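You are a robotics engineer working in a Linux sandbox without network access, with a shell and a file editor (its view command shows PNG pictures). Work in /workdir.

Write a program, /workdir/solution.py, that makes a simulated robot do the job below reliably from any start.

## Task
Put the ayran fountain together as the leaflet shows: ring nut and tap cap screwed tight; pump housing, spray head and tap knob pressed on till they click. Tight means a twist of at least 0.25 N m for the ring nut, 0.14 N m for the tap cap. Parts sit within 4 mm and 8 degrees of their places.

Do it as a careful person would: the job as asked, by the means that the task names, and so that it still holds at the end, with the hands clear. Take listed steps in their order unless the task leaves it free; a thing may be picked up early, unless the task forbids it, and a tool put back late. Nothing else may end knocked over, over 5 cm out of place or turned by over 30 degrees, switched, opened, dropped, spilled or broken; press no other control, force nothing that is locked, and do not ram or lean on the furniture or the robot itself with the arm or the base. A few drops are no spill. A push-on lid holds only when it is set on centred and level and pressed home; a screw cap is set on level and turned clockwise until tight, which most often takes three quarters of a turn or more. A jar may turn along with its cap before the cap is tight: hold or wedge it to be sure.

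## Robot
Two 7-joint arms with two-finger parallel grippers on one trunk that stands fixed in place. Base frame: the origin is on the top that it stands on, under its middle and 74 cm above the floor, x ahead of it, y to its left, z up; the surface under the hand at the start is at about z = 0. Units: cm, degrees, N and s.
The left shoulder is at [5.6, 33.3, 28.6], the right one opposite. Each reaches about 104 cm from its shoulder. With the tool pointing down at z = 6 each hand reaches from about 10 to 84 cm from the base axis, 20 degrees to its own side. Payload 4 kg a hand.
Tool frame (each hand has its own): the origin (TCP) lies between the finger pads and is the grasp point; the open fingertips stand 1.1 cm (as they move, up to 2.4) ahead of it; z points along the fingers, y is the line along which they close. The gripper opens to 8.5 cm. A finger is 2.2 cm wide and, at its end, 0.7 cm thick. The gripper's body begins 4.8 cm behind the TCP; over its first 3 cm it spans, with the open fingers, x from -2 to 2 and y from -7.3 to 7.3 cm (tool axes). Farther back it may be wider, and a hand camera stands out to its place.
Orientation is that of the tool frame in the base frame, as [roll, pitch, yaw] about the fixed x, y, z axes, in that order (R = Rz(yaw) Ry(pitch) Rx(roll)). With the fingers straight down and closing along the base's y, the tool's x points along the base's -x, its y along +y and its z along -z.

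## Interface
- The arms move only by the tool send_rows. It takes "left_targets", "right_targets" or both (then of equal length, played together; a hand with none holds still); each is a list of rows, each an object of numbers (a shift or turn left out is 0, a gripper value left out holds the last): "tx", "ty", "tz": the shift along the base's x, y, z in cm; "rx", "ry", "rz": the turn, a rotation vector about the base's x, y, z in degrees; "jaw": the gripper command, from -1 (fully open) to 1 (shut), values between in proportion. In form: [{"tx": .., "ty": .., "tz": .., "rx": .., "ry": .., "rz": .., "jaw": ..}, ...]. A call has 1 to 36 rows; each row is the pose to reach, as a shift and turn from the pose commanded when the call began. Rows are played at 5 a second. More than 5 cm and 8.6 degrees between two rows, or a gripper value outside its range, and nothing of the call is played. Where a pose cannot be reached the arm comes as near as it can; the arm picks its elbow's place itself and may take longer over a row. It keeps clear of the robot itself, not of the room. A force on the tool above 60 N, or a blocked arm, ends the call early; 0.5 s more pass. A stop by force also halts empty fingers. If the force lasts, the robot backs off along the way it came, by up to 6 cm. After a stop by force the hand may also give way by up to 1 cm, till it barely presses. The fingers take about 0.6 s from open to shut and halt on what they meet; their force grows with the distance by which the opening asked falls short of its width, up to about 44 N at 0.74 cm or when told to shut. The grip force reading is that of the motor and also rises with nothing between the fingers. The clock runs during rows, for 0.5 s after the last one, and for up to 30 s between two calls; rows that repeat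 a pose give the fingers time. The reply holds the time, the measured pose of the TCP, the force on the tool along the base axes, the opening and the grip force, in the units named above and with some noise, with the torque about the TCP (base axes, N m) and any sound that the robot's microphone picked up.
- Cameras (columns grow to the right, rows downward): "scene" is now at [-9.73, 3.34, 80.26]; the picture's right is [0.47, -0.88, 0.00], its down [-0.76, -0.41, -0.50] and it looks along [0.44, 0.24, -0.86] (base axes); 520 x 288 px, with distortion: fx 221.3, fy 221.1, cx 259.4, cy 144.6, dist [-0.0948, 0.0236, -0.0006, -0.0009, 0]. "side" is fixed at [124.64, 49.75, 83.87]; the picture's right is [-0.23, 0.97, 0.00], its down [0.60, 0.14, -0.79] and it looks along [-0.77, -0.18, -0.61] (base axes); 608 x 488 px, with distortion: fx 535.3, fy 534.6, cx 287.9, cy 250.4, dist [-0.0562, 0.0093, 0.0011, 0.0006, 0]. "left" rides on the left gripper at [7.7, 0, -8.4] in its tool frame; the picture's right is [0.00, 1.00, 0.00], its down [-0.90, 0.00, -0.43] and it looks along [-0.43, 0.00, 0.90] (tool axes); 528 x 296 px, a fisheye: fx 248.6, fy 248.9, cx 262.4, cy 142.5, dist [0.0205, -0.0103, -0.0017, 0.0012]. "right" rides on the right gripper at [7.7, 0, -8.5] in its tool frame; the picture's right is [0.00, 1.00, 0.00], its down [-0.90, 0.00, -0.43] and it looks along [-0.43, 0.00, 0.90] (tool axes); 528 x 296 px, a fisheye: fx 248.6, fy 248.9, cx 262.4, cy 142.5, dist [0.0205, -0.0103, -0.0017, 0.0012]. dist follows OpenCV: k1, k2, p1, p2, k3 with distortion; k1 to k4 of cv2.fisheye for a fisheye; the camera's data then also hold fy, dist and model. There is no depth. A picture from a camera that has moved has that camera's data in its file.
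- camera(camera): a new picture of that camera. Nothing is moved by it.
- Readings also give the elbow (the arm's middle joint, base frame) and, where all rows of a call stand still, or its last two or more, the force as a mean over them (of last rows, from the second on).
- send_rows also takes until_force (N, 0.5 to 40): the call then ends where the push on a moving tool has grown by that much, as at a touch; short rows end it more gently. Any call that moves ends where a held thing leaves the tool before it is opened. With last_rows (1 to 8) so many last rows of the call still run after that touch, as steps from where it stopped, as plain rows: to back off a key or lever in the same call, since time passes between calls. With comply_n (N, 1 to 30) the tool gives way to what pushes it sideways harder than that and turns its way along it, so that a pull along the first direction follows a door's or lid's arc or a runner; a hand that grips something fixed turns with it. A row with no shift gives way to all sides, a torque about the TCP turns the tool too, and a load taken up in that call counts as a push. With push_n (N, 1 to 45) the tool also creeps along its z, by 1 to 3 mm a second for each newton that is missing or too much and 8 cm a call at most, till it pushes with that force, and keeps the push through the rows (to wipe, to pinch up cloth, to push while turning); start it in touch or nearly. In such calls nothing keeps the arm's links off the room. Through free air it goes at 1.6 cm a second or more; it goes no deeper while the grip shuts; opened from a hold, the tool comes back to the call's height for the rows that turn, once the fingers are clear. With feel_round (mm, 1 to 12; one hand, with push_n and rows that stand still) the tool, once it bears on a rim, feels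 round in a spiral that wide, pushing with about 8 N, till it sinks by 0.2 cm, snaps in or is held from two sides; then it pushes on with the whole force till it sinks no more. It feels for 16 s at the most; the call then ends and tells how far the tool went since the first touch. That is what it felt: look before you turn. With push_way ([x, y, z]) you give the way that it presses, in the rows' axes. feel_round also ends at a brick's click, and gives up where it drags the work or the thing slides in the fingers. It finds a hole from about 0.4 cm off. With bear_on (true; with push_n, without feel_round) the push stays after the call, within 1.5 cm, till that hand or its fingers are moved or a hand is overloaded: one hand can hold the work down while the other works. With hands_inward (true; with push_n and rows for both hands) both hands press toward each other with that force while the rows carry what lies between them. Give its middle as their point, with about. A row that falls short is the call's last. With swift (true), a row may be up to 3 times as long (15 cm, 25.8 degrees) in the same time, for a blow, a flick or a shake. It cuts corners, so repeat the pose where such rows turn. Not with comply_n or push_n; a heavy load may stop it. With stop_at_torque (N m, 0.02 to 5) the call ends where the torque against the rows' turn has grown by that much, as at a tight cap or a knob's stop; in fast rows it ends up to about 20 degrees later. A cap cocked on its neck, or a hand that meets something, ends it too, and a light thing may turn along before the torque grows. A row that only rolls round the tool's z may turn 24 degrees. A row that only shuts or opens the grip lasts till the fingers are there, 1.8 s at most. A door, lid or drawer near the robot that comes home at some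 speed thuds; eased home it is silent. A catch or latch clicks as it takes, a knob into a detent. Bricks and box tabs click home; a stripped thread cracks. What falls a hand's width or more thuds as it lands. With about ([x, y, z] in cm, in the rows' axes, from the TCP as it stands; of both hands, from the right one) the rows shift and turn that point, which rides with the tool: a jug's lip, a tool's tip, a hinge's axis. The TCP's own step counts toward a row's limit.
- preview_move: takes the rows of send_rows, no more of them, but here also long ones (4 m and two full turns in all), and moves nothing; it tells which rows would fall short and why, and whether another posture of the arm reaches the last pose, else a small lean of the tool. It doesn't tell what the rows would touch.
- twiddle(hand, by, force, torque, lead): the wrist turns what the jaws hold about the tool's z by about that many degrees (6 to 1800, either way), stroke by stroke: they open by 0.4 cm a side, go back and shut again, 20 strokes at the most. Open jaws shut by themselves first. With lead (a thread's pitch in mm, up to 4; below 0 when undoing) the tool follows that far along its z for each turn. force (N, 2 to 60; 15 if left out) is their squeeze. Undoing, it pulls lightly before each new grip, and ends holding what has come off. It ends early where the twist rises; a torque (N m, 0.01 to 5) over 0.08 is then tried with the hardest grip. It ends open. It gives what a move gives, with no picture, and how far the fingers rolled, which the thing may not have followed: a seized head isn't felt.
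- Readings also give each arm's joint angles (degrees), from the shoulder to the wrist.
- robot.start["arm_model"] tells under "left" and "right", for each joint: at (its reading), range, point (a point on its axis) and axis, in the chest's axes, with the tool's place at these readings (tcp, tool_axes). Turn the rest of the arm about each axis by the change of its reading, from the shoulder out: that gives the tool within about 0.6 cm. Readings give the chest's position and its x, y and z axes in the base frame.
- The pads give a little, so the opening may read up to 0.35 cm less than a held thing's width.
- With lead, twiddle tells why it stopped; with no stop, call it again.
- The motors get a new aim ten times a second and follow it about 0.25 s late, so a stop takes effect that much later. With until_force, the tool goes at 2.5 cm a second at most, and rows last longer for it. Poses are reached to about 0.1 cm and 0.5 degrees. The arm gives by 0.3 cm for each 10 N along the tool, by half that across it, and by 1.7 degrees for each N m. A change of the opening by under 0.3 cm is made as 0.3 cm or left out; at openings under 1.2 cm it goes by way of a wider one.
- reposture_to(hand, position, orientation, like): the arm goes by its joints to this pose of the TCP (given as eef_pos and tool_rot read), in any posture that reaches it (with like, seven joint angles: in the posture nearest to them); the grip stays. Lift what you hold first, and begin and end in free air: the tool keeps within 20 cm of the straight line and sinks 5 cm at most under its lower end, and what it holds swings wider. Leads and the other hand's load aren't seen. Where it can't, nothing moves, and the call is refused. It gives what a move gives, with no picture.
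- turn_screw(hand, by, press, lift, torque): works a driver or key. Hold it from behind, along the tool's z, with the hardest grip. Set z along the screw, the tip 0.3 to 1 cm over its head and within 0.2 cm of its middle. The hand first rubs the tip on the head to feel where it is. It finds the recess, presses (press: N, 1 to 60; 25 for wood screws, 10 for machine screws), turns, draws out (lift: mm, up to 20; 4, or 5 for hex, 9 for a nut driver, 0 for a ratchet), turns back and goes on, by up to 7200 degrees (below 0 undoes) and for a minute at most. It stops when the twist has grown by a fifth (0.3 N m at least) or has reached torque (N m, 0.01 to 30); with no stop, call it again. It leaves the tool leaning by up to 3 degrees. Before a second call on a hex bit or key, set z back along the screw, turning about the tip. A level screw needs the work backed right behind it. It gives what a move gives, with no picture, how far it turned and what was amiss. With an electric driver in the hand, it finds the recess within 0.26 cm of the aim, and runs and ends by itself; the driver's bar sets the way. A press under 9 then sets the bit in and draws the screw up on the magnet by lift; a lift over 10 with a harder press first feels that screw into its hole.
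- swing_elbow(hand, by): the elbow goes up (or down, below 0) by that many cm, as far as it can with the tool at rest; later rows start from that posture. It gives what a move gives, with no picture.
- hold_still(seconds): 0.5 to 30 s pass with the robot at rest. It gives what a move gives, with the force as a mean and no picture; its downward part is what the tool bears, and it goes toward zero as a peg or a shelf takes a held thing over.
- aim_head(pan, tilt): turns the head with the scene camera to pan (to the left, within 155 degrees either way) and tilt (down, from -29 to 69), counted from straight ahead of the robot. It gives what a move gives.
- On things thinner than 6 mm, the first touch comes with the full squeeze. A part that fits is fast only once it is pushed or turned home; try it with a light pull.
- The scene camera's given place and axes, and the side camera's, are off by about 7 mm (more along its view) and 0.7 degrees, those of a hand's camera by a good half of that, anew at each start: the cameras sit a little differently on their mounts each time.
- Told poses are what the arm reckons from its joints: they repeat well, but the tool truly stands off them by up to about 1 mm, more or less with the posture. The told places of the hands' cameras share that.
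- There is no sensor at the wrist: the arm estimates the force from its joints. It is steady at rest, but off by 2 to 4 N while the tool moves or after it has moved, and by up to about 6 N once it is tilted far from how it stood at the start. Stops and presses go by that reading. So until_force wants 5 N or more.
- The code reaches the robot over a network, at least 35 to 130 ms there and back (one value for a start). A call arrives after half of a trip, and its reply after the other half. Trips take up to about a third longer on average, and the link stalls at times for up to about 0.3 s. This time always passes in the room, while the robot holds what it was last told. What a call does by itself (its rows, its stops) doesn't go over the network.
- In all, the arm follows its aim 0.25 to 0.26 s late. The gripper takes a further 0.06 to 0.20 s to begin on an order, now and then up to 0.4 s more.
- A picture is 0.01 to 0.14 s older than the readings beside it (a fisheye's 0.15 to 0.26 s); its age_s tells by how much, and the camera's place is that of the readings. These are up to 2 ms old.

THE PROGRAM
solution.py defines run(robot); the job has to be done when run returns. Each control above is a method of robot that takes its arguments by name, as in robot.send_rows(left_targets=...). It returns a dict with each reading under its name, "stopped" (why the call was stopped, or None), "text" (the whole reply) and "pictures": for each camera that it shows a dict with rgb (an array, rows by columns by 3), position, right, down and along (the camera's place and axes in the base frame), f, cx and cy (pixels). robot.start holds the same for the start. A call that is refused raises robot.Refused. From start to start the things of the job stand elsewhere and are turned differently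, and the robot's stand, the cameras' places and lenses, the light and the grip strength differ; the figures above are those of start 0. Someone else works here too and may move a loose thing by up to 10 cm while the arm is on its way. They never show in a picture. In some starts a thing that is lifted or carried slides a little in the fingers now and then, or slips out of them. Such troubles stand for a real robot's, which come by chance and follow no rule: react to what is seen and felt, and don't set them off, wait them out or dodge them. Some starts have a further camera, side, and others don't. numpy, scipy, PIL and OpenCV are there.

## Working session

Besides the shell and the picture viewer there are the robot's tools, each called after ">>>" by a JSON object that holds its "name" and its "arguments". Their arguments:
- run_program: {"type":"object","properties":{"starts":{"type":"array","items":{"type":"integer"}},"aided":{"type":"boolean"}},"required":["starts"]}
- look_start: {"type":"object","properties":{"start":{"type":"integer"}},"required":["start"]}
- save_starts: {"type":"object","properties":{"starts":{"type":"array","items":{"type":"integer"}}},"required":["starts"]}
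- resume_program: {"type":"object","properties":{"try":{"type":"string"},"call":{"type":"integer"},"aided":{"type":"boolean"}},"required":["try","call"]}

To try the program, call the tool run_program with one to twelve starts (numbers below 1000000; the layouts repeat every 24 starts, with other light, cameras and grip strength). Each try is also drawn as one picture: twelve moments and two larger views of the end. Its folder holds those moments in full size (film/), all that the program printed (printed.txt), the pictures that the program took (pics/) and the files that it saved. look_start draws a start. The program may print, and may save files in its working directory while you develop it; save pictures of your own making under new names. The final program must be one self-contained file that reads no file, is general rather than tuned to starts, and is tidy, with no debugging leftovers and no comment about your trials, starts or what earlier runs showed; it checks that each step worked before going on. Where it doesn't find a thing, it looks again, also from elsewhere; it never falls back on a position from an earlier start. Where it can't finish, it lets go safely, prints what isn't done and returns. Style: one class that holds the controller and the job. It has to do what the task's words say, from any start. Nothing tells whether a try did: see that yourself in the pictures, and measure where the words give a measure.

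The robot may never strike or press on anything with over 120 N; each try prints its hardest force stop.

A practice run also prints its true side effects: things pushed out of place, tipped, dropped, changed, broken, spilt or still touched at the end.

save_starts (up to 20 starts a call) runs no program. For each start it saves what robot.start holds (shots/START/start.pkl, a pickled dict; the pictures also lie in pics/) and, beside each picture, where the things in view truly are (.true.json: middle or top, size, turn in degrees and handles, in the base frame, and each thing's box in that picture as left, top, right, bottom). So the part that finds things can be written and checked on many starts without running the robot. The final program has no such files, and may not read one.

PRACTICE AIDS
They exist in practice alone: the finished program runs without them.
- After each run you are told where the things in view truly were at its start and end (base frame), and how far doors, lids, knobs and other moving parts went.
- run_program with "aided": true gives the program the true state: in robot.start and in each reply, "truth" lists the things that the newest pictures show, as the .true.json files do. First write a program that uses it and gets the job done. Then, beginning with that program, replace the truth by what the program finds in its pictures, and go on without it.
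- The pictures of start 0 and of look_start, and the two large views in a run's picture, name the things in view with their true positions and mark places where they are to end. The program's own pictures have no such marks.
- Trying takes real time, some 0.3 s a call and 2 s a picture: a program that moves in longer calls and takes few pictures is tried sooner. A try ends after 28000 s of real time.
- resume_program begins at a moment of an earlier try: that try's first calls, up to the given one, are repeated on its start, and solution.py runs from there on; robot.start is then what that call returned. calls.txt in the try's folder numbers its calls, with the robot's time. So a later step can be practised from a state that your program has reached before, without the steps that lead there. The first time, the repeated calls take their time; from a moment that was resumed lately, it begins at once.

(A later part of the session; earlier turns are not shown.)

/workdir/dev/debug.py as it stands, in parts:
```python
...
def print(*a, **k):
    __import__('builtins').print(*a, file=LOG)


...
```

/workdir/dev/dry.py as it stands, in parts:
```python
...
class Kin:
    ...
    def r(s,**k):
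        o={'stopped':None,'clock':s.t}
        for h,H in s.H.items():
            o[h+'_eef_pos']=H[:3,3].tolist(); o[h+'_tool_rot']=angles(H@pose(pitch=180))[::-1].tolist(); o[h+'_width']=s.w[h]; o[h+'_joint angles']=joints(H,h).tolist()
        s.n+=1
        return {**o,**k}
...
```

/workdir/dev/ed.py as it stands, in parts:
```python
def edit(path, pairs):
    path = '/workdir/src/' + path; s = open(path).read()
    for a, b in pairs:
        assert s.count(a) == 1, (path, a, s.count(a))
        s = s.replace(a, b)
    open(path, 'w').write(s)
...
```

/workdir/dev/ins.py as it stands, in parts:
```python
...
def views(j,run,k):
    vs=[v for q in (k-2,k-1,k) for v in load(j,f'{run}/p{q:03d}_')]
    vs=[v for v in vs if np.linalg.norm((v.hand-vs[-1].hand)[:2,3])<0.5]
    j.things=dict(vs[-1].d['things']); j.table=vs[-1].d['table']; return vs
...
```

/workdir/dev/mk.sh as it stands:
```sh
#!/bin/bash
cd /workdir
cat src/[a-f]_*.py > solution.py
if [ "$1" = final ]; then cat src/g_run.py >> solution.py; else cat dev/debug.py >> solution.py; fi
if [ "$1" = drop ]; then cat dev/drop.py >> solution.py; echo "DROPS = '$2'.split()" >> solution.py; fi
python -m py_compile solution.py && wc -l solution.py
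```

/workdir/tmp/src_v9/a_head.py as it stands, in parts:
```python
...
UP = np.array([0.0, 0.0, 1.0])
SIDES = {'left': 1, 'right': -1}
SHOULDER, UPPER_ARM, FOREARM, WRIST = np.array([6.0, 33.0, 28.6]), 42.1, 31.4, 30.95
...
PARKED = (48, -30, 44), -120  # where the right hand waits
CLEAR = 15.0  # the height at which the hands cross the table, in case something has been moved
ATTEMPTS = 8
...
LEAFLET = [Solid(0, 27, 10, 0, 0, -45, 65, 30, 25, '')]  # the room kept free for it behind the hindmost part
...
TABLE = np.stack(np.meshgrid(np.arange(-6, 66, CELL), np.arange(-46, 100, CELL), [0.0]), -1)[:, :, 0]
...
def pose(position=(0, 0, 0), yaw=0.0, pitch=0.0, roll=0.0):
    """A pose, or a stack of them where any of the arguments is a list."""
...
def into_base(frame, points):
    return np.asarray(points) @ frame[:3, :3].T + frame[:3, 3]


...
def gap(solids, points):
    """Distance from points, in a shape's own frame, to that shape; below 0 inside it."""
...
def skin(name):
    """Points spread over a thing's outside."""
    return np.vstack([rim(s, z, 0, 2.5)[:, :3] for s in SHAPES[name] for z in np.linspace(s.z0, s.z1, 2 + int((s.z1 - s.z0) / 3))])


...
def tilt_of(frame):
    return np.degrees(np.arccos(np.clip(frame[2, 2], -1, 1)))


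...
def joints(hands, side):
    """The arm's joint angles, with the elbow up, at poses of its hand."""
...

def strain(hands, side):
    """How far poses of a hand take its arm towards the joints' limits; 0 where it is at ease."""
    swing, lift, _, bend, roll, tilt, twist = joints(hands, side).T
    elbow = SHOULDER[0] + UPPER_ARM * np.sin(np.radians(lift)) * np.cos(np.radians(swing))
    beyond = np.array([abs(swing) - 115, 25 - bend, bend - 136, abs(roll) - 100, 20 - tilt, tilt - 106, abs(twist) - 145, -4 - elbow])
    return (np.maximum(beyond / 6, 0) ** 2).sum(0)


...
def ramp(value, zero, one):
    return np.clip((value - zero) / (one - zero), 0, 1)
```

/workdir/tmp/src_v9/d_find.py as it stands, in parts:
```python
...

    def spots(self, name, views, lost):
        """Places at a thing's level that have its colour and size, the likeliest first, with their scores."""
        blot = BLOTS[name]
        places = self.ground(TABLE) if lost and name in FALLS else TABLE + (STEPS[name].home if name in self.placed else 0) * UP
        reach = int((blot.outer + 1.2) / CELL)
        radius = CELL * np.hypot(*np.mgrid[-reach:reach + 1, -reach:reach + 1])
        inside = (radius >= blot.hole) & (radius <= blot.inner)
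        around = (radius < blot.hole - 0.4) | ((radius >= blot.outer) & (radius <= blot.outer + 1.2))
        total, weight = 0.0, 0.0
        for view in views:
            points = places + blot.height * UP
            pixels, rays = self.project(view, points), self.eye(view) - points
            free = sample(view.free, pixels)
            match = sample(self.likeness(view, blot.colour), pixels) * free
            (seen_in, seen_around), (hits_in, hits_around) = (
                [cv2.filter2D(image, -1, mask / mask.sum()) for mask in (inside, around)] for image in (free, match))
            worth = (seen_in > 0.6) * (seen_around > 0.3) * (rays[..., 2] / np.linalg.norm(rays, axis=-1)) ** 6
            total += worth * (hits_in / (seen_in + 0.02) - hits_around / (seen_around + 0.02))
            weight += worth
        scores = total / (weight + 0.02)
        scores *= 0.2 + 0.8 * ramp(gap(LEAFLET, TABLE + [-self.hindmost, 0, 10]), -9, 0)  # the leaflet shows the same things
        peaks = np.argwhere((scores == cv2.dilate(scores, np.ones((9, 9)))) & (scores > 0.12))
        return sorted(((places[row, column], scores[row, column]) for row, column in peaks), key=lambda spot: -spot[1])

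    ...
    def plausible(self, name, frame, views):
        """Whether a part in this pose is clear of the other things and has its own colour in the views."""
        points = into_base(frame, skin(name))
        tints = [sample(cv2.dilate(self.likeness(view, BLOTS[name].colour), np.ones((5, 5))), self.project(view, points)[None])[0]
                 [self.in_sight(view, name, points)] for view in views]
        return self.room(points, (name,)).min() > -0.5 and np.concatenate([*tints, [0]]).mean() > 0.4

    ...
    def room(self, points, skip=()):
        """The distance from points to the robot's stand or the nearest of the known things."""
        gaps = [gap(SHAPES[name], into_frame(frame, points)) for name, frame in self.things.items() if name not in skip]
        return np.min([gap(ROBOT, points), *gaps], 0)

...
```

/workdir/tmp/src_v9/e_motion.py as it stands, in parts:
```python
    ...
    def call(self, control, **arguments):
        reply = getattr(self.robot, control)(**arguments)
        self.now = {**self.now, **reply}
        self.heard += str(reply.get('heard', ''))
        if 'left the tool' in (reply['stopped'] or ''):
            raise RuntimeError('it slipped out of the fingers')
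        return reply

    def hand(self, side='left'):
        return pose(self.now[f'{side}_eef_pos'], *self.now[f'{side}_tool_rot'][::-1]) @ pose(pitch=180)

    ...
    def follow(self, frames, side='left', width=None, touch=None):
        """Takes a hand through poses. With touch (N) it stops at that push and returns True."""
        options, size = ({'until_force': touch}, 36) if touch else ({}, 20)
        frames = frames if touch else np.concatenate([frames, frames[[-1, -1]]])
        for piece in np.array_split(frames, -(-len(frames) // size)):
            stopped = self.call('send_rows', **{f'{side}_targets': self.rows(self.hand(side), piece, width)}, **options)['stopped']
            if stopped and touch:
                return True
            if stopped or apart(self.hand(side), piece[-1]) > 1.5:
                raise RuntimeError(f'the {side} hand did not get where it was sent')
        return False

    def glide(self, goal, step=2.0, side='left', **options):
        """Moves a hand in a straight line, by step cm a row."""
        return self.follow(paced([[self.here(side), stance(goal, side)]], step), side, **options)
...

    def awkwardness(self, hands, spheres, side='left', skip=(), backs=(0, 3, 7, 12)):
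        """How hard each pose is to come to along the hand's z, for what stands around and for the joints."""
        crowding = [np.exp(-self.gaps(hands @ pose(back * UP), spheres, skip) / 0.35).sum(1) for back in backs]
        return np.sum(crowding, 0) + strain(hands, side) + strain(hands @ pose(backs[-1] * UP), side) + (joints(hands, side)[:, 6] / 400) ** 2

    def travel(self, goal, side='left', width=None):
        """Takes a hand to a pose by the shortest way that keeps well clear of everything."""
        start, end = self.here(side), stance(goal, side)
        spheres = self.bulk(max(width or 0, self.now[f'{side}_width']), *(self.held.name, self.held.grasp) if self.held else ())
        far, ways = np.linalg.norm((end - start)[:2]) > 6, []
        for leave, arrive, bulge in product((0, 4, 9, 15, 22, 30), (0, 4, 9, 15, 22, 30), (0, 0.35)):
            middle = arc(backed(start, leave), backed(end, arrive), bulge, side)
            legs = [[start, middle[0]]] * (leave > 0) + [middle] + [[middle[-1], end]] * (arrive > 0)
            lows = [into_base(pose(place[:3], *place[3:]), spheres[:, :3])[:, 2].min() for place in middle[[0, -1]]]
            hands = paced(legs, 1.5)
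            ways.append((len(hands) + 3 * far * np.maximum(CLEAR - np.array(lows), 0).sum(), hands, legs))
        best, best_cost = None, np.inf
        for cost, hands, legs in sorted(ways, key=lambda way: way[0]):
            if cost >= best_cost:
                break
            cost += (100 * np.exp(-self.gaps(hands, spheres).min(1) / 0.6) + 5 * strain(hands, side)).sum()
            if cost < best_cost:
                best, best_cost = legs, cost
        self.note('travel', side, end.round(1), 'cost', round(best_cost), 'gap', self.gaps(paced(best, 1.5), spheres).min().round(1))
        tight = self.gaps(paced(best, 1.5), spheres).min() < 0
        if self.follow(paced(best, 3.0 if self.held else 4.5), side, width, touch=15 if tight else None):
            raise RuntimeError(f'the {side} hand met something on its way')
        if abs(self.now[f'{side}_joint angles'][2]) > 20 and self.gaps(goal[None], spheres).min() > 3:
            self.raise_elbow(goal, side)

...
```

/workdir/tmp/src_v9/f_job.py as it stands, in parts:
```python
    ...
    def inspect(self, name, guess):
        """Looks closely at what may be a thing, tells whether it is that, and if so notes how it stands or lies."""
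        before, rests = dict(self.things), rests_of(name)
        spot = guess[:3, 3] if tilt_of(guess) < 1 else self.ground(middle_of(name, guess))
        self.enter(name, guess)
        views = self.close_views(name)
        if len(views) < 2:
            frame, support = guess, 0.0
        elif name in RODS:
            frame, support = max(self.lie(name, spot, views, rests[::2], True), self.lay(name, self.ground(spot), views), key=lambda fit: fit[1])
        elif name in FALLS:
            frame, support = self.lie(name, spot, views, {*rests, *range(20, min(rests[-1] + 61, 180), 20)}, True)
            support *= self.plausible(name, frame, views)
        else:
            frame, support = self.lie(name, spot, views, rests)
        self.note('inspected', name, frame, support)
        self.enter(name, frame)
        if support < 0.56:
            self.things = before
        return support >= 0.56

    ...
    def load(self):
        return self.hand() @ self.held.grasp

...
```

```bash
cd /workdir && python - <<'E'
import sys; sys.path.insert(0,'dev')
from ed import *
edit('a_head.py', [
("""def strain(hands, side):""",
'''def upper_arm(hands, side):
    """The way from the shoulder to the elbow, with the elbow up, at poses of a hand."""
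    swing, lift = joints(hands, side).T[:2]
    return UPPER_ARM * pose(yaw=-SIDES[side] * swing, pitch=lift)[..., :3, 2]


def strain(hands, side):'''),
("CLEAR = 15.0  # the height at which the hands cross the table, in case something has been moved",
 "CLEAR, CARRY = 15.0, 7.5  # how high an empty hand and a held part cross the table, in case something has been moved"),
])
edit('e_motion.py', [
("""        options, size = ({'until_force': touch}, 36) if touch else ({}, 20)
""", """        options, size = ({'until_force': touch}, 36) if touch else ({}, 20 if max(map(tilt_of, frames)) < 20 else 7)
"""),
("""                raise RuntimeError(f'the {side} hand did not get where it was sent')
        return False
""", """                raise RuntimeError(f'the {side} hand did not get where it was sent')
            if self.now[f'{side}_elbow'][2] < (SHOULDER + upper_arm(piece[-1], side))[2] - 2:  # it sinks as a leaning hand turns
                self.call('swing_elbow', hand=side, by=30)
        return False
"""),
("""    def awkwardness(self""",
'''    def burden(self, hands, side):
        """How hard poses of a hand are on its arm: near the joints' limits, or with the upper arm close over the riser."""
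        if 'riser' not in self.placed:
            return strain(hands, side)
        top = into_base(self.things['riser'], 12 * UP) - SHOULDER * [1, SIDES[side], 1]
        return strain(hands, side) + np.maximum(10 - np.linalg.norm(np.cross(top, upper_arm(hands, side)), axis=-1) / UPPER_ARM, 0) ** 2

    def awkwardness(self'''),
("""        return np.sum(crowding, 0) + strain(hands, side) + strain(hands @ pose(backs[-1] * UP), side) + (joints(hands, side)[:, 6] / 400) ** 2
""", """        burdens = [self.burden(hands @ pose(back * UP), side) for back in (0, backs[-1])]
        return np.sum(crowding + burdens, 0) + (joints(hands, side)[:, 6] / 400) ** 2
"""),
("(0, 0.35)):", "(-0.1, 0, 0.35)):"),
("""        far, ways = np.linalg.norm((end - start)[:2]) > 6, []
""", """        far, height, ways = np.linalg.norm((end - start)[:2]) > 6, CARRY if self.held else CLEAR, []
"""),
("np.maximum(CLEAR - np.array(lows), 0)", "np.maximum(height - np.array(lows), 0)"),
("5 * strain(hands, side)).sum()", "5 * self.burden(hands, side)).sum()"),
])
edit('d_find.py', [
('''        """Whether a part in this pose is clear of the other things and has its own colour in the views."""
        points = into_base(frame, skin(name))
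''', '''        """Whether a part in this pose is clear of the other things, propped if it needs that, and of its own colour in the views."""
        points, most_room = into_base(frame, skin(name)), 1.0 if 20 < tilt_of(frame) < 65 and name != 'head' else np.inf
'''),
("return self.room(points, (name,)).min() > -0.5 and", "return -0.5 < self.room(points, (name,)).min() < most_room and"),
])
s=open('dev/dry.py').read()
s=s.replace("o[h+'_width']=s.w[h];","o[h+'_width']=s.w[h]; o[h+'_elbow']=[0,0,99];")
open('dev/dry.py','w').write(s)
E
grep -h "inspected" runs/0[2-5]*/log.txt | grep true | awk '{for(i=1;i<=NF;i++) if($i=="support") s=$(i+1); if (s>0.56) print $3, $NF}' | sort | uniq -c | awk '{printf "%s:%s(%s) ", $2,$3,$1} END{print ""}'
```

```text
basin:0(5) cap:0(10) cap:180(1) cap:90(1) dish:0(3) fountain:0(4) gasket:0(13) gasket:10(2) gasket:12(1) gasket:174(1) gasket:180(3) gasket:22(1) gasket:25(1) gasket:27(4) gasket:31(1) gasket:33(2) gasket:35(1) gasket:36(4) gasket:38(2) gasket:39(3) gasket:4(1) gasket:40(1) gasket:47(1) gasket:50(6) grid:0(12) head:0(11) head:180(2) head:4(1) head:56(3) head:57(1) head:6(1) head:90(2) housing:0(17) housing:108(1) housing:90(1) impeller:0(15) impeller:103(6) impeller:180(3) impeller:26(1) impeller:4(1) impeller:93(1) knob:0(7) knob:180(1) knob:90(3) nut:0(13) nut:90(1) piston:0(3) piston:104(2) piston:90(4) riser:0(14) riser:106(1) riser:107(4) riser:109(2) riser:111(2) riser:86(1) riser:94(47) tray:0(14) 
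```

```bash
cd /workdir && python - <<'E'
import sys; sys.path.insert(0,'dev')
from ed import *
edit('d_find.py', [
('''        """Whether a part in this pose is clear of the other things, propped if it needs that, and of its own colour in the views."""
        points, most_room = into_base(frame, skin(name)), 1.0 if 20 < tilt_of(frame) < 65 and name != 'head' else np.inf
''', '''        """Whether a part in this pose is clear of the other things and has its own colour in the views."""
        points = into_base(frame, skin(name))
'''),
("return -0.5 < self.room(points, (name,)).min() < most_room and", "return self.room(points, (name,)).min() > -0.5 and"),
("""        scores *= 0.2 + 0.8 * ramp(gap(LEAFLET, TABLE + [-self.hindmost, 0, 10]), -9, 0)  # the leaflet shows the same things
""", """        scores *= 1 - 0.8 * self.near_leaflet(TABLE)
"""),
("""    def spots(self""", '''    def near_leaflet(self, points):
        """How likely it is, from 0 to 1, that what seems to lie at these points is only drawn on the leaflet."""
        return ramp(gap(LEAFLET, points * [1, 1, 0] + [-self.hindmost, 0, 10]), 0, -9)

    def spots(self'''),
])
edit('f_job.py', [
("            support *= self.plausible(name, frame, views)\n", "            support *= self.plausible(name, frame, views) * (1 - 0.25 * self.near_leaflet(frame[:3, 3]))\n"),
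])
E
dev/mk.sh; cd dev; nproc; (for g in "0 1 2 3" "4 5 6 7" "8 9 10 11" "12 13 14 15" "16 17 18 19" "20 21 22 23"; do OMP_NUM_THREADS=1 python dry.py $g > ../tmp/dry_${g%% *}.txt 2>&1 & done; wait); cat ../tmp/dry_{0,4,8,12,16,20}.txt | cut -c1-170 | grep -v "put together"
```

```text
1581 solution.py
2
layout 0
    plan impeller [ 6.4  9.9  7.6  7.5 10.1] [0. 0. 0.]
    housing travel left [  25.2   26.5   23.9 -195.     0.     0. ] cost 39 gap 0.7
  time 558 calls 257 cpu 44 views 8 6
layout 1
    plan impeller [ 6.4  9.9  7.6  7.4 10.1] [0. 0. 0.]
    housing travel left [  24.2   25.4   23.9 -210.     0.     0. ] cost 39 gap 0.7
  time 553 calls 253 cpu 37 views 8 6
layout 2
    plan impeller [ 6.4  9.9  7.5  7.4 10.1] [0. 0. 0.]
    housing travel left [  27.    25.1   23.9 -195.     0.     0. ] cost 39 gap 0.7
  time 565 calls 260 cpu 41 views 8 6
layout 3
    plan impeller [ 6.4  9.9  7.5  7.4 10.1] [0. 0. 0.]
    housing travel left [  29.9   27.8   23.9 -195.     0.     0. ] cost 39 gap 0.7
  time 551 calls 253 cpu 35 views 8 6
layout 4
    plan impeller [ 6.4  9.9  7.5  7.4 10. ] [0. 0. 0.]
    housing travel left [  33.2   25.2   23.9 -195.     0.     0. ] cost 39 gap 0.7
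  time 561 calls 259 cpu 37 views 8 6
layout 5
    plan impeller [ 6.4  9.9  7.6  7.4 10.1] [0. 0. 0.]
    housing travel left [  25.    25.7   23.9 -195.     0.     0. ] cost 39 gap 0.7
  time 551 calls 252 cpu 38 views 8 6
layout 6
    handier [ 6  0 15] 14.8 4.0
    plan nut [13.8 11.1  7.4 16.8  5.5] [ 0. -8.  0.]
    plan impeller [201.1   9.9  20.2   9.3  22. ] [  0. -12.   0.]
    housing travel left [  26.4    2.8   23.9 -240.     0.     0. ] cost 43 gap 0.7
  time 598 calls 288 cpu 47 views 8 6
layout 7
    plan impeller [ 6.7  9.9  7.6  7.5 10.1] [0. 0. 0.]
    housing travel left [  23.1   27.4   23.9 -210.     0.     0. ] cost 39 gap 0.7
  time 557 calls 254 cpu 34 views 8 6
layout 8
    plan impeller [ 6.4  9.9  7.6  7.4 10.1] [0. 0. 0.]
    housing travel left [  26.1   27.2   23.9 -195.     0.     0. ] cost 39 gap 0.7
  time 567 calls 267 cpu 41 views 8 6
layout 9
    plan impeller [ 6.4  9.9  7.5  7.4 10.1] [0. 0. 0.]
    housing travel left [  30.5   26.8   23.9 -195.     0.     0. ] cost 39 gap 0.7
  time 558 calls 257 cpu 38 views 8 6
layout 10
    plan impeller [ 6.5 10.   7.5  7.5 10.1] [0. 0. 0.]
    housing travel left [  29.8   29.1   23.9 -180.     0.     0. ] cost 39 gap 0.7
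  time 546 calls 252 cpu 40 views 8 6
layout 11
    handier [3 3 0] 4.3 2.9
    plan impeller [ 6.5  9.9  7.6  7.4 10.2] [0. 0. 0.]
    housing travel left [  23.6   26.2   23.9 -210.     0.     0. ] cost 39 gap 0.7
  time 590 calls 269 cpu 36 views 8 6
layout 12
    plan impeller [ 6.4  9.9  7.6  7.4 10.1] [0. 0. 0.]
    housing travel left [  26.2   29.5   23.9 -195.     0.     0. ] cost 39 gap 0.7
  time 554 calls 254 cpu 37 views 8 6
layout 13
    plan impeller [ 6.4  9.9  7.6  7.4 10.1] [0. 0. 0.]
    housing travel left [  24.9   27.3   23.9 -195.     0.     0. ] cost 39 gap 0.7
  time 556 calls 255 cpu 39 views 8 6
layout 14
    plan impeller [ 6.4  9.9  7.5  7.4 10.1] [0. 0. 0.]
    housing travel left [  26.9   26.7   23.9 -195.     0.     0. ] cost 39 gap 0.7
  time 566 calls 261 cpu 39 views 8 6
layout 15
    plan impeller [ 6.4  9.9  7.5  7.4 10.1] [0. 0. 0.]
    housing travel left [  26.6   23.1   23.9 -210.     0.     0. ] cost 39 gap 0.7
  time 557 calls 257 cpu 37 views 8 6
layout 16
    plan impeller [ 6.4  9.9  7.5  7.4 10.1] [0. 0. 0.]
    housing travel left [  28.1   24.9   23.9 -195.     0.     0. ] cost 39 gap 0.7
  time 559 calls 254 cpu 38 views 8 6
layout 17
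    plan impeller [ 6.4  9.9  7.5  7.4 10.1] [0. 0. 0.]
    housing travel left [  34.1   24.8   23.9 -195.     0.     0. ] cost 39 gap 0.7
  time 558 calls 256 cpu 38 views 8 6
layout 18
    plan impeller [ 6.4  9.9  7.5  7.4 10.1] [0. 0. 0.]
    housing travel left [  31.7   24.8   23.9 -210.     0.     0. ] cost 39 gap 0.7
  time 554 calls 252 cpu 38 views 8 6
layout 19
    plan impeller [ 6.4  9.9  7.5  7.4 10.1] [0. 0. 0.]
    housing travel left [  28.5   27.3   23.9 -195.     0.     0. ] cost 39 gap 0.7
  time 560 calls 256 cpu 39 views 8 6
layout 20
    plan impeller [ 6.4  9.9  7.5  7.4 10.1] [0. 0. 0.]
    housing travel left [  28.2   26.4   23.9 -195.     0.     0. ] cost 39 gap 0.7
  time 558 calls 256 cpu 41 views 8 6
layout 21
    plan impeller [ 6.4  9.9  7.5  7.4 10.1] [0. 0. 0.]
    housing travel left [  31.2   26.4   23.9 -195.     0.     0. ] cost 39 gap 0.7
  time 545 calls 253 cpu 38 views 8 6
layout 22
    plan impeller [ 6.4  9.9  7.5  7.4 10.1] [0. 0. 0.]
    housing travel left [  27.    27.2   23.9 -195.     0.     0. ] cost 39 gap 0.7
  time 557 calls 255 cpu 38 views 8 6
layout 23
    plan impeller [ 6.4  9.9  7.5  7.4 10.1] [0. 0. 0.]
    housing travel left [  31.2   27.4   23.9 -195.     0.     0. ] cost 39 gap 0.7
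  time 553 calls 253 cpu 37 views 8 6
```

```bash
cd /workdir && cat dev/xd.sh dev/xd.py dev/xs.sh
```

```text
cd /workdir; dev/mk.sh; cat dev/xd.py >> solution.py; echo "DROPS = dict($1)" >> solution.py


def run(robot):
    try: go(robot)
    except Exception: print(traceback.format_exc())


def go(robot):
    """the real job, with drops over the fountain: 'b' on the way in, 's' over the seat"""
    j = Debug(robot); rng = np.random.default_rng(int(robot.start['pictures']['left']['rgb'].sum()) % 9999)
    j.persist(j.survey)
    j.say = lambda w: print(f'[{j.calls}] SAY', w)
    put = j.put
    def dropping(n, turn):
        j.look(); print('RECOVERED', n, j.true(n))
        if not DROPS.get(n): return put(n, turn)
        how, DROPS[n] = DROPS[n][0], DROPS[n][1:]
        seat, o = j.seat(n) @ turn, j.held.origin
        if how == 's': goal = pose(rng.normal(0, 0.05, 3)) @ seat @ pose((STEPS[n].entry + rng.uniform(0.3, 2.5)) * UP)
        elif how == 'c': goal = pose(0.45 * heading(rng.uniform(0, 360))) @ seat @ pose((STEPS[n].entry + 1.0) * UP)
        else:
            f = j.things['fountain'][:3, 3]; d = heading(rng.uniform(30, 100)) * rng.uniform(4, 7)
            goal = pose(f + d + (STEPS[n].entry + 4.5) * UP, angles(seat)[0])
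        j.hover(goal)
        try: j.set_jaws(GRIPS[n].width + 0.6)
        except RuntimeError: pass
        j.call('hold_still', seconds=1.0); j.look()
        t = j.true(n); F = j.true('fountain')
        print('DROP', n, how, t, 'rel', into_frame(pose(F[0], F[1]), t[0]).round(1))
        raise RuntimeError('dropped')
    j.put = dropping
    global ATTEMPTS
    for n in STEPS:
        j.stage = n; ATTEMPTS = 3 + len(DROPS.get(n, ''))
        if not j.persist(j.fit_part, n):
            print('FAILED fit', n, j.true(n)); j.persist(j.free_hands)
            if n in ('gasket', 'basin', 'housing', 'riser', 'piston'): break
        if not any(DROPS.values()): break
    print('END', j.now['clock'], j.calls)
for d in /workdir/runs/$1*; do echo "#### ${d##*_}"; grep -E 'DROP|RECOVERED|FAILED|SAY|righting|nudge|inspected|on seat|stopped:|Error| feel ' $d/log.txt | grep -v 'None | heard' | sed 's/array//; s/  */ /g; s/\[ /[/g; s/\. / /g; s/inspected/insp/; s/support /s/' | cut -c1-150 | python -c "
import sys,re
seen={}
for l in sys.stdin:
    k=re.sub(r'[-\d.]+',lambda m: '' if '.' in m.group(0) else m.group(0),re.sub(r'^\[\d+\]|p\d+','',l))[:60]
    seen[k]=seen.get(k,0)+1
    if seen[k]<=${2:-1} or 'DROP' in l or 'RECOV' in l: print(l,end='')
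"; done
```

```bash
cd /workdir && dev/xd.sh "nut='c', impeller='b', housing='c', head='c', piston='c', cap='cb', knob='cb'"
```

```text
1581 solution.py
```

>>> {"name": "run_program", "arguments": {"starts": [336,337,338,339], "aided": true}}

```text
start 336: the program ran to its end; ended at 2370 s after 1147 calls; force stops 0; side effects: none; picture: runs/061_start336/film.png
truly, at the start (base frame, cm): ayran fountain middle [29.7, 26.1, 9.4], turned 85.0 degrees; drip tray middle [50.3, 49.6, 1.1], turned 100.0 degrees; drip grid middle [49.5, 60.8, 1.0], turned 97.0 degrees; basin gasket middle [40.5, 44.0, 0.4], turned 79.0 degrees; copper basin middle [37.2, -4.9, 3.0], turned 80.0 degrees; impeller middle [33.7, 63.5, 0.9], turned 87.0 degrees; riser tube middle [22.2, 47.2, 5.8], turned 67.0 degrees; froth dish middle [23.6, 63.7, 1.7], turned 87.0 degrees; tap piston middle [24.5, 52.3, 4.6], turned 67.0 degrees; ring nut middle [36.3, 54.2, 0.8], turned 124.0 degrees; pump housing middle [40.6, 71.3, 2.6], turned 89.0 degrees; spray head middle [32.3, 70.8, 1.4], turned 92.0 degrees; tap cap middle [52.0, 71.5, 0.8], turned 64.0 degrees; tap knob middle [38.0, 78.5, 1.2], turned 82.0 degrees; leaflet middle [-0.2, 61.8, 13.3], turned 72.0 degrees; drying block middle [23.3, 49.8, 1.4], turned 67.0 degrees
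truly, at the end (base frame, cm): ayran fountain middle [29.7, 26.1, 9.4], turned 85.0 degrees; drip tray middle [39.9, 25.3, 2.3], turned 85.0 degrees; drip grid middle [39.9, 25.4, 3.6], turned 85.0 degrees; basin gasket middle [25.2, 26.6, 13.9], turned 46.0 degrees; copper basin middle [27.9, 26.3, 17.3], turned 85.0 degrees; impeller middle [25.2, 26.5, 17.8], turned -3.0 degrees; riser tube middle [24.9, 26.4, 24.6], turned 61.0 degrees; froth dish middle [24.8, 26.4, 25.1], turned 42.0 degrees; tap piston middle [36.9, 23.9, 20.8], turned -67.0 degrees; ring nut middle [25.2, 26.5, 15.5], turned 50.0 degrees; pump housing middle [25.2, 26.4, 18.9], turned 18.0 degrees; spray head middle [21.8, 25.6, 25.4], turned 175.0 degrees; tap cap middle [52.0, 71.5, 0.8], turned 64.0 degrees; tap knob middle [38.0, 78.5, 1.2], turned 82.0 degrees; leaflet middle [-1.9, 61.8, 13.3], turned 76.0 degrees; drying block middle [23.3, 49.8, 1.4], turned 67.0 degrees

start 337: the program ran to its end; ended at 2096 s after 975 calls; force stops 0; side effects: none; picture: runs/061_start337/film.png
truly, at the start (base frame, cm): ayran fountain middle [28.7, 25.4, 9.4], turned 90.0 degrees; drip tray middle [48.4, 44.6, 1.1], turned 89.0 degrees; drip grid middle [47.8, 57.4, 1.0], turned 105.0 degrees; basin gasket middle [39.2, 41.4, 0.4], turned 81.0 degrees; copper basin middle [32.4, -4.7, 3.0], turned 111.0 degrees; impeller middle [34.4, 63.4, 0.9], turned 90.0 degrees; riser tube middle [31.4, 45.5, 5.8], turned 99.0 degrees; froth dish middle [23.8, 60.9, 1.7], turned 83.0 degrees; tap piston middle [30.5, 51.1, 4.6], turned 99.0 degrees; ring nut middle [39.5, 54.9, 0.8], turned 89.0 degrees; pump housing middle [40.2, 71.7, 2.6], turned 84.0 degrees; spray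 head middle [31.9, 74.3, 1.4], turned 127.0 degrees; tap cap middle [48.9, 69.9, 0.8], turned 86.0 degrees; tap knob middle [50.1, 78.9, 1.2], turned 110.0 degrees; drying block middle [31.0, 48.3, 1.4], turned 99.0 degrees
truly, at the end (base frame, cm): ayran fountain middle [28.7, 25.4, 9.4], turned 90.0 degrees; drip tray middle [38.9, 25.4, 2.3], turned 90.0 degrees; drip grid middle [39.0, 25.4, 3.6], turned 89.0 degrees; basin gasket middle [24.2, 25.4, 13.9], turned 20.0 degrees; copper basin middle [26.9, 25.4, 17.3], turned 90.0 degrees; impeller middle [24.2, 25.4, 17.8], turned 125.0 degrees; riser tube middle [24.2, 25.7, 24.6], turned 44.0 degrees; froth dish middle [24.2, 25.8, 25.1], turned 28.0 degrees; tap piston middle [38.6, 24.7, 23.4], turned 70.0 degrees; ring nut middle [24.2, 25.4, 15.5], turned 24.0 degrees; pump housing middle [24.2, 25.4, 18.9], turned 2.0 degrees; spray head middle [23.6, 28.8, 25.4], turned -52.0 degrees; tap cap middle [48.9, 69.9, 0.8], turned 86.0 degrees; tap knob middle [50.1, 78.9, 1.2], turned 110.0 degrees

start 338: the program ran to its end; ended at 1776 s after 845 calls; force stops 0; side effects: none; picture: runs/061_start338/film.png
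truly, at the start (base frame, cm): ayran fountain middle [31.5, 24.7, 9.4], turned 85.0 degrees; drip tray middle [49.1, 46.3, 1.1], turned 93.0 degrees; drip grid middle [50.1, 57.6, 1.0], turned 78.0 degrees; basin gasket middle [37.1, 42.3, 0.4], turned 110.0 degrees; copper basin middle [33.1, -2.5, 3.0], turned 81.0 degrees; impeller middle [41.6, 64.7, 0.9], turned 83.0 degrees; riser tube middle [24.6, 43.5, 5.8], turned 64.0 degrees; froth dish middle [28.3, 62.7, 1.7], turned 96.0 degrees; tap piston middle [27.1, 48.6, 4.6], turned 64.0 degrees; ring nut middle [39.2, 55.1, 0.8], turned 115.0 degrees; pump housing middle [37.9, 71.9, 2.6], turned 94.0 degrees; spray head middle [27.4, 76.5, 1.4], turned 67.0 degrees; tap cap middle [50.7, 66.5, 0.8], turned 89.0 degrees; tap knob middle [46.8, 75.4, 1.2], turned 125.0 degrees; leaflet middle [5.0, 67.8, 13.3], turned 88.0 degrees; drying block middle [25.9, 46.1, 1.4], turned 64.0 degrees
truly, at the end (base frame, cm): ayran fountain middle [31.5, 24.7, 9.4], turned 85.0 degrees; drip tray middle [41.8, 23.8, 2.3], turned 85.0 degrees; drip grid middle [41.8, 23.7, 3.6], turned 85.0 degrees; basin gasket middle [27.1, 25.1, 13.9], turned 16.0 degrees; copper basin middle [29.7, 24.9, 17.3], turned 85.0 degrees; impeller middle [27.0, 25.1, 17.8], turned 118.0 degrees; riser tube middle [27.1, 25.1, 24.6], turned -64.0 degrees; froth dish middle [27.0, 25.2, 25.1], turned 19.0 degrees; tap piston middle [40.5, 24.6, 23.4], turned 13.0 degrees; ring nut middle [27.0, 25.1, 15.5], turned 49.0 degrees; pump housing middle [27.0, 25.1, 18.9], turned 18.0 degrees; spray head middle [27.1, 25.1, 30.0], turned 14.0 degrees; tap cap middle [50.7, 66.5, 0.8], turned 89.0 degrees; tap knob middle [46.8, 75.4, 1.2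], turned 125.0 degrees; drying block middle [25.9, 46.0, 1.4], turned 64.0 degrees; leaflet middle [3.2, 67.9, 13.3], turned 86.0 degrees

start 339: the program ran to its end; ended at 1826 s after 875 calls; force stops 0; side effects: none; picture: runs/061_start339/film.png
truly, at the start (base frame, cm): ayran fountain middle [34.4, 27.6, 9.4], turned 88.0 degrees; drip tray middle [50.4, 46.4, 1.1], turned 80.0 degrees; drip grid middle [48.4, 60.0, 1.0], turned 120.0 degrees; basin gasket middle [40.7, 43.1, 0.4], turned 100.0 degrees; copper basin middle [32.1, -4.7, 3.0], turned 99.0 degrees; impeller middle [39.8, 60.6, 0.9], turned 102.0 degrees; riser tube middle [29.7, 44.7, 5.8], turned 106.0 degrees; froth dish middle [25.4, 62.9, 1.7], turned 86.0 degrees; tap piston middle [28.2, 50.1, 4.6], turned 106.0 degrees; ring nut middle [38.8, 53.1, 0.8], turned 93.0 degrees; pump housing middle [35.2, 71.8, 2.6], turned 94.0 degrees; spray head middle [25.4, 76.2, 1.4], turned 123.0 degrees; tap cap middle [50.5, 70.3, 0.8], turned 81.0 degrees; tap knob middle [43.8, 68.0, 1.2], turned 97.0 degrees; drying block middle [29.0, 47.4, 1.4], turned 106.0 degrees
truly, at the end (base frame, cm): ayran fountain middle [34.4, 27.6, 9.4], turned 88.0 degrees; drip tray middle [44.6, 27.2, 2.3], turned 88.0 degrees; drip grid middle [44.5, 27.2, 3.6], turned 87.0 degrees; basin gasket middle [29.9, 27.7, 13.9], turned 56.0 degrees; copper basin middle [32.5, 27.6, 17.3], turned 88.0 degrees; impeller middle [29.9, 27.7, 17.8], turned 153.0 degrees; riser tube middle [29.9, 27.7, 24.7], turned 73.0 degrees; froth dish middle [29.8, 27.8, 25.2], turned 25.0 degrees; tap piston middle [45.4, 26.8, 4.0], turned 112.0 degrees; ring nut middle [29.9, 27.7, 15.5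], turned 28.0 degrees; pump housing middle [29.9, 27.7, 19.1], turned 14.0 degrees; spray head middle [29.8, 27.7, 30.1], turned 61.0 degrees; tap cap middle [50.5, 70.3, 0.8], turned 81.0 degrees; tap knob middle [43.8, 68.0, 1.2], turned 97.0 degrees; leaflet middle [0.5, 61.3, 13.3], turned 86.0 degrees; drying block middle [29.0, 47.4, 1.4], turned 106.0 degrees
```

```bash
cd /workdir && python - <<'E'
import pickle,glob,numpy as np
for r in sorted(glob.glob('runs/061_*')):
    last=None; print(r)
    for f in sorted(glob.glob(r+'/p*.pkl')):
        p=pickle.load(open(f,'rb')); t=p['truth'].get('leaflet')
        if t and (t['centre'],t['yaw'])!=last:
            last=(t['centre'],t['yaw']); print('  ',f.split('/')[-1],last,p['tcp'],p['q'])
E
```

```text
runs/061_start336
   p001_survey.pkl ([-0.2, 61.8, 13.3], 72.0) [35.0, 75.98, 35.93] [-52.6, 29.0, 6.8, 58.2, -3.3, 93.0, -31.9]
   p303_piston.pkl ([-1.9, 61.8, 13.3], 76.0) [25.14, 26.49, 35.94] [-7.4, -15.7, -17.6, 108.8, -4.6, 86.5, -9.5]
runs/061_start337
   p001_survey.pkl ([2.4, 62.1, 13.3], 89.0) [34.96, 76.01, 35.96] [-46.0, 29.4, 20.0, 58.7, -9.9, 93.4, -27.0]
   p303_piston.pkl ([0.9, 61.9, 13.3], 92.0) [24.12, 25.48, 35.94] [-1.5, -16.6, -15.5, 109.5, -4.3, 86.7, -13.1]
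   p309_piston.pkl ([-0.7, 61.5, 13.3], 95.0) [24.22, 25.52, 36.0] [20.5, -15.9, -0.8, 109.7, -0.4, 86.4, -21.2]
runs/061_start338
   p001_survey.pkl ([5.0, 67.8, 13.3], 88.0) [35.07, 76.02, 35.96] [-48.0, 29.4, 15.8, 58.2, -7.6, 93.5, -28.6]
   p215_piston.pkl ([3.2, 67.9, 13.3], 86.0) [26.95, 24.98, 36.02] [0.3, -12.4, -15.1, 106.8, -3.2, 85.2, -14.4]
runs/061_start339
   p001_survey.pkl ([3.8, 61.2, 13.3], 91.0) [35.02, 75.96, 36.0] [-55.6, 28.9, 1.2, 58.3, -0.7, 92.6, -33.4]
   p278_piston.pkl ([2.3, 61.3, 13.3], 88.0) [29.77, 27.57, 35.99] [13.4, -9.4, 0.9, 105.2, 0.0, 84.3, -12.7]
```

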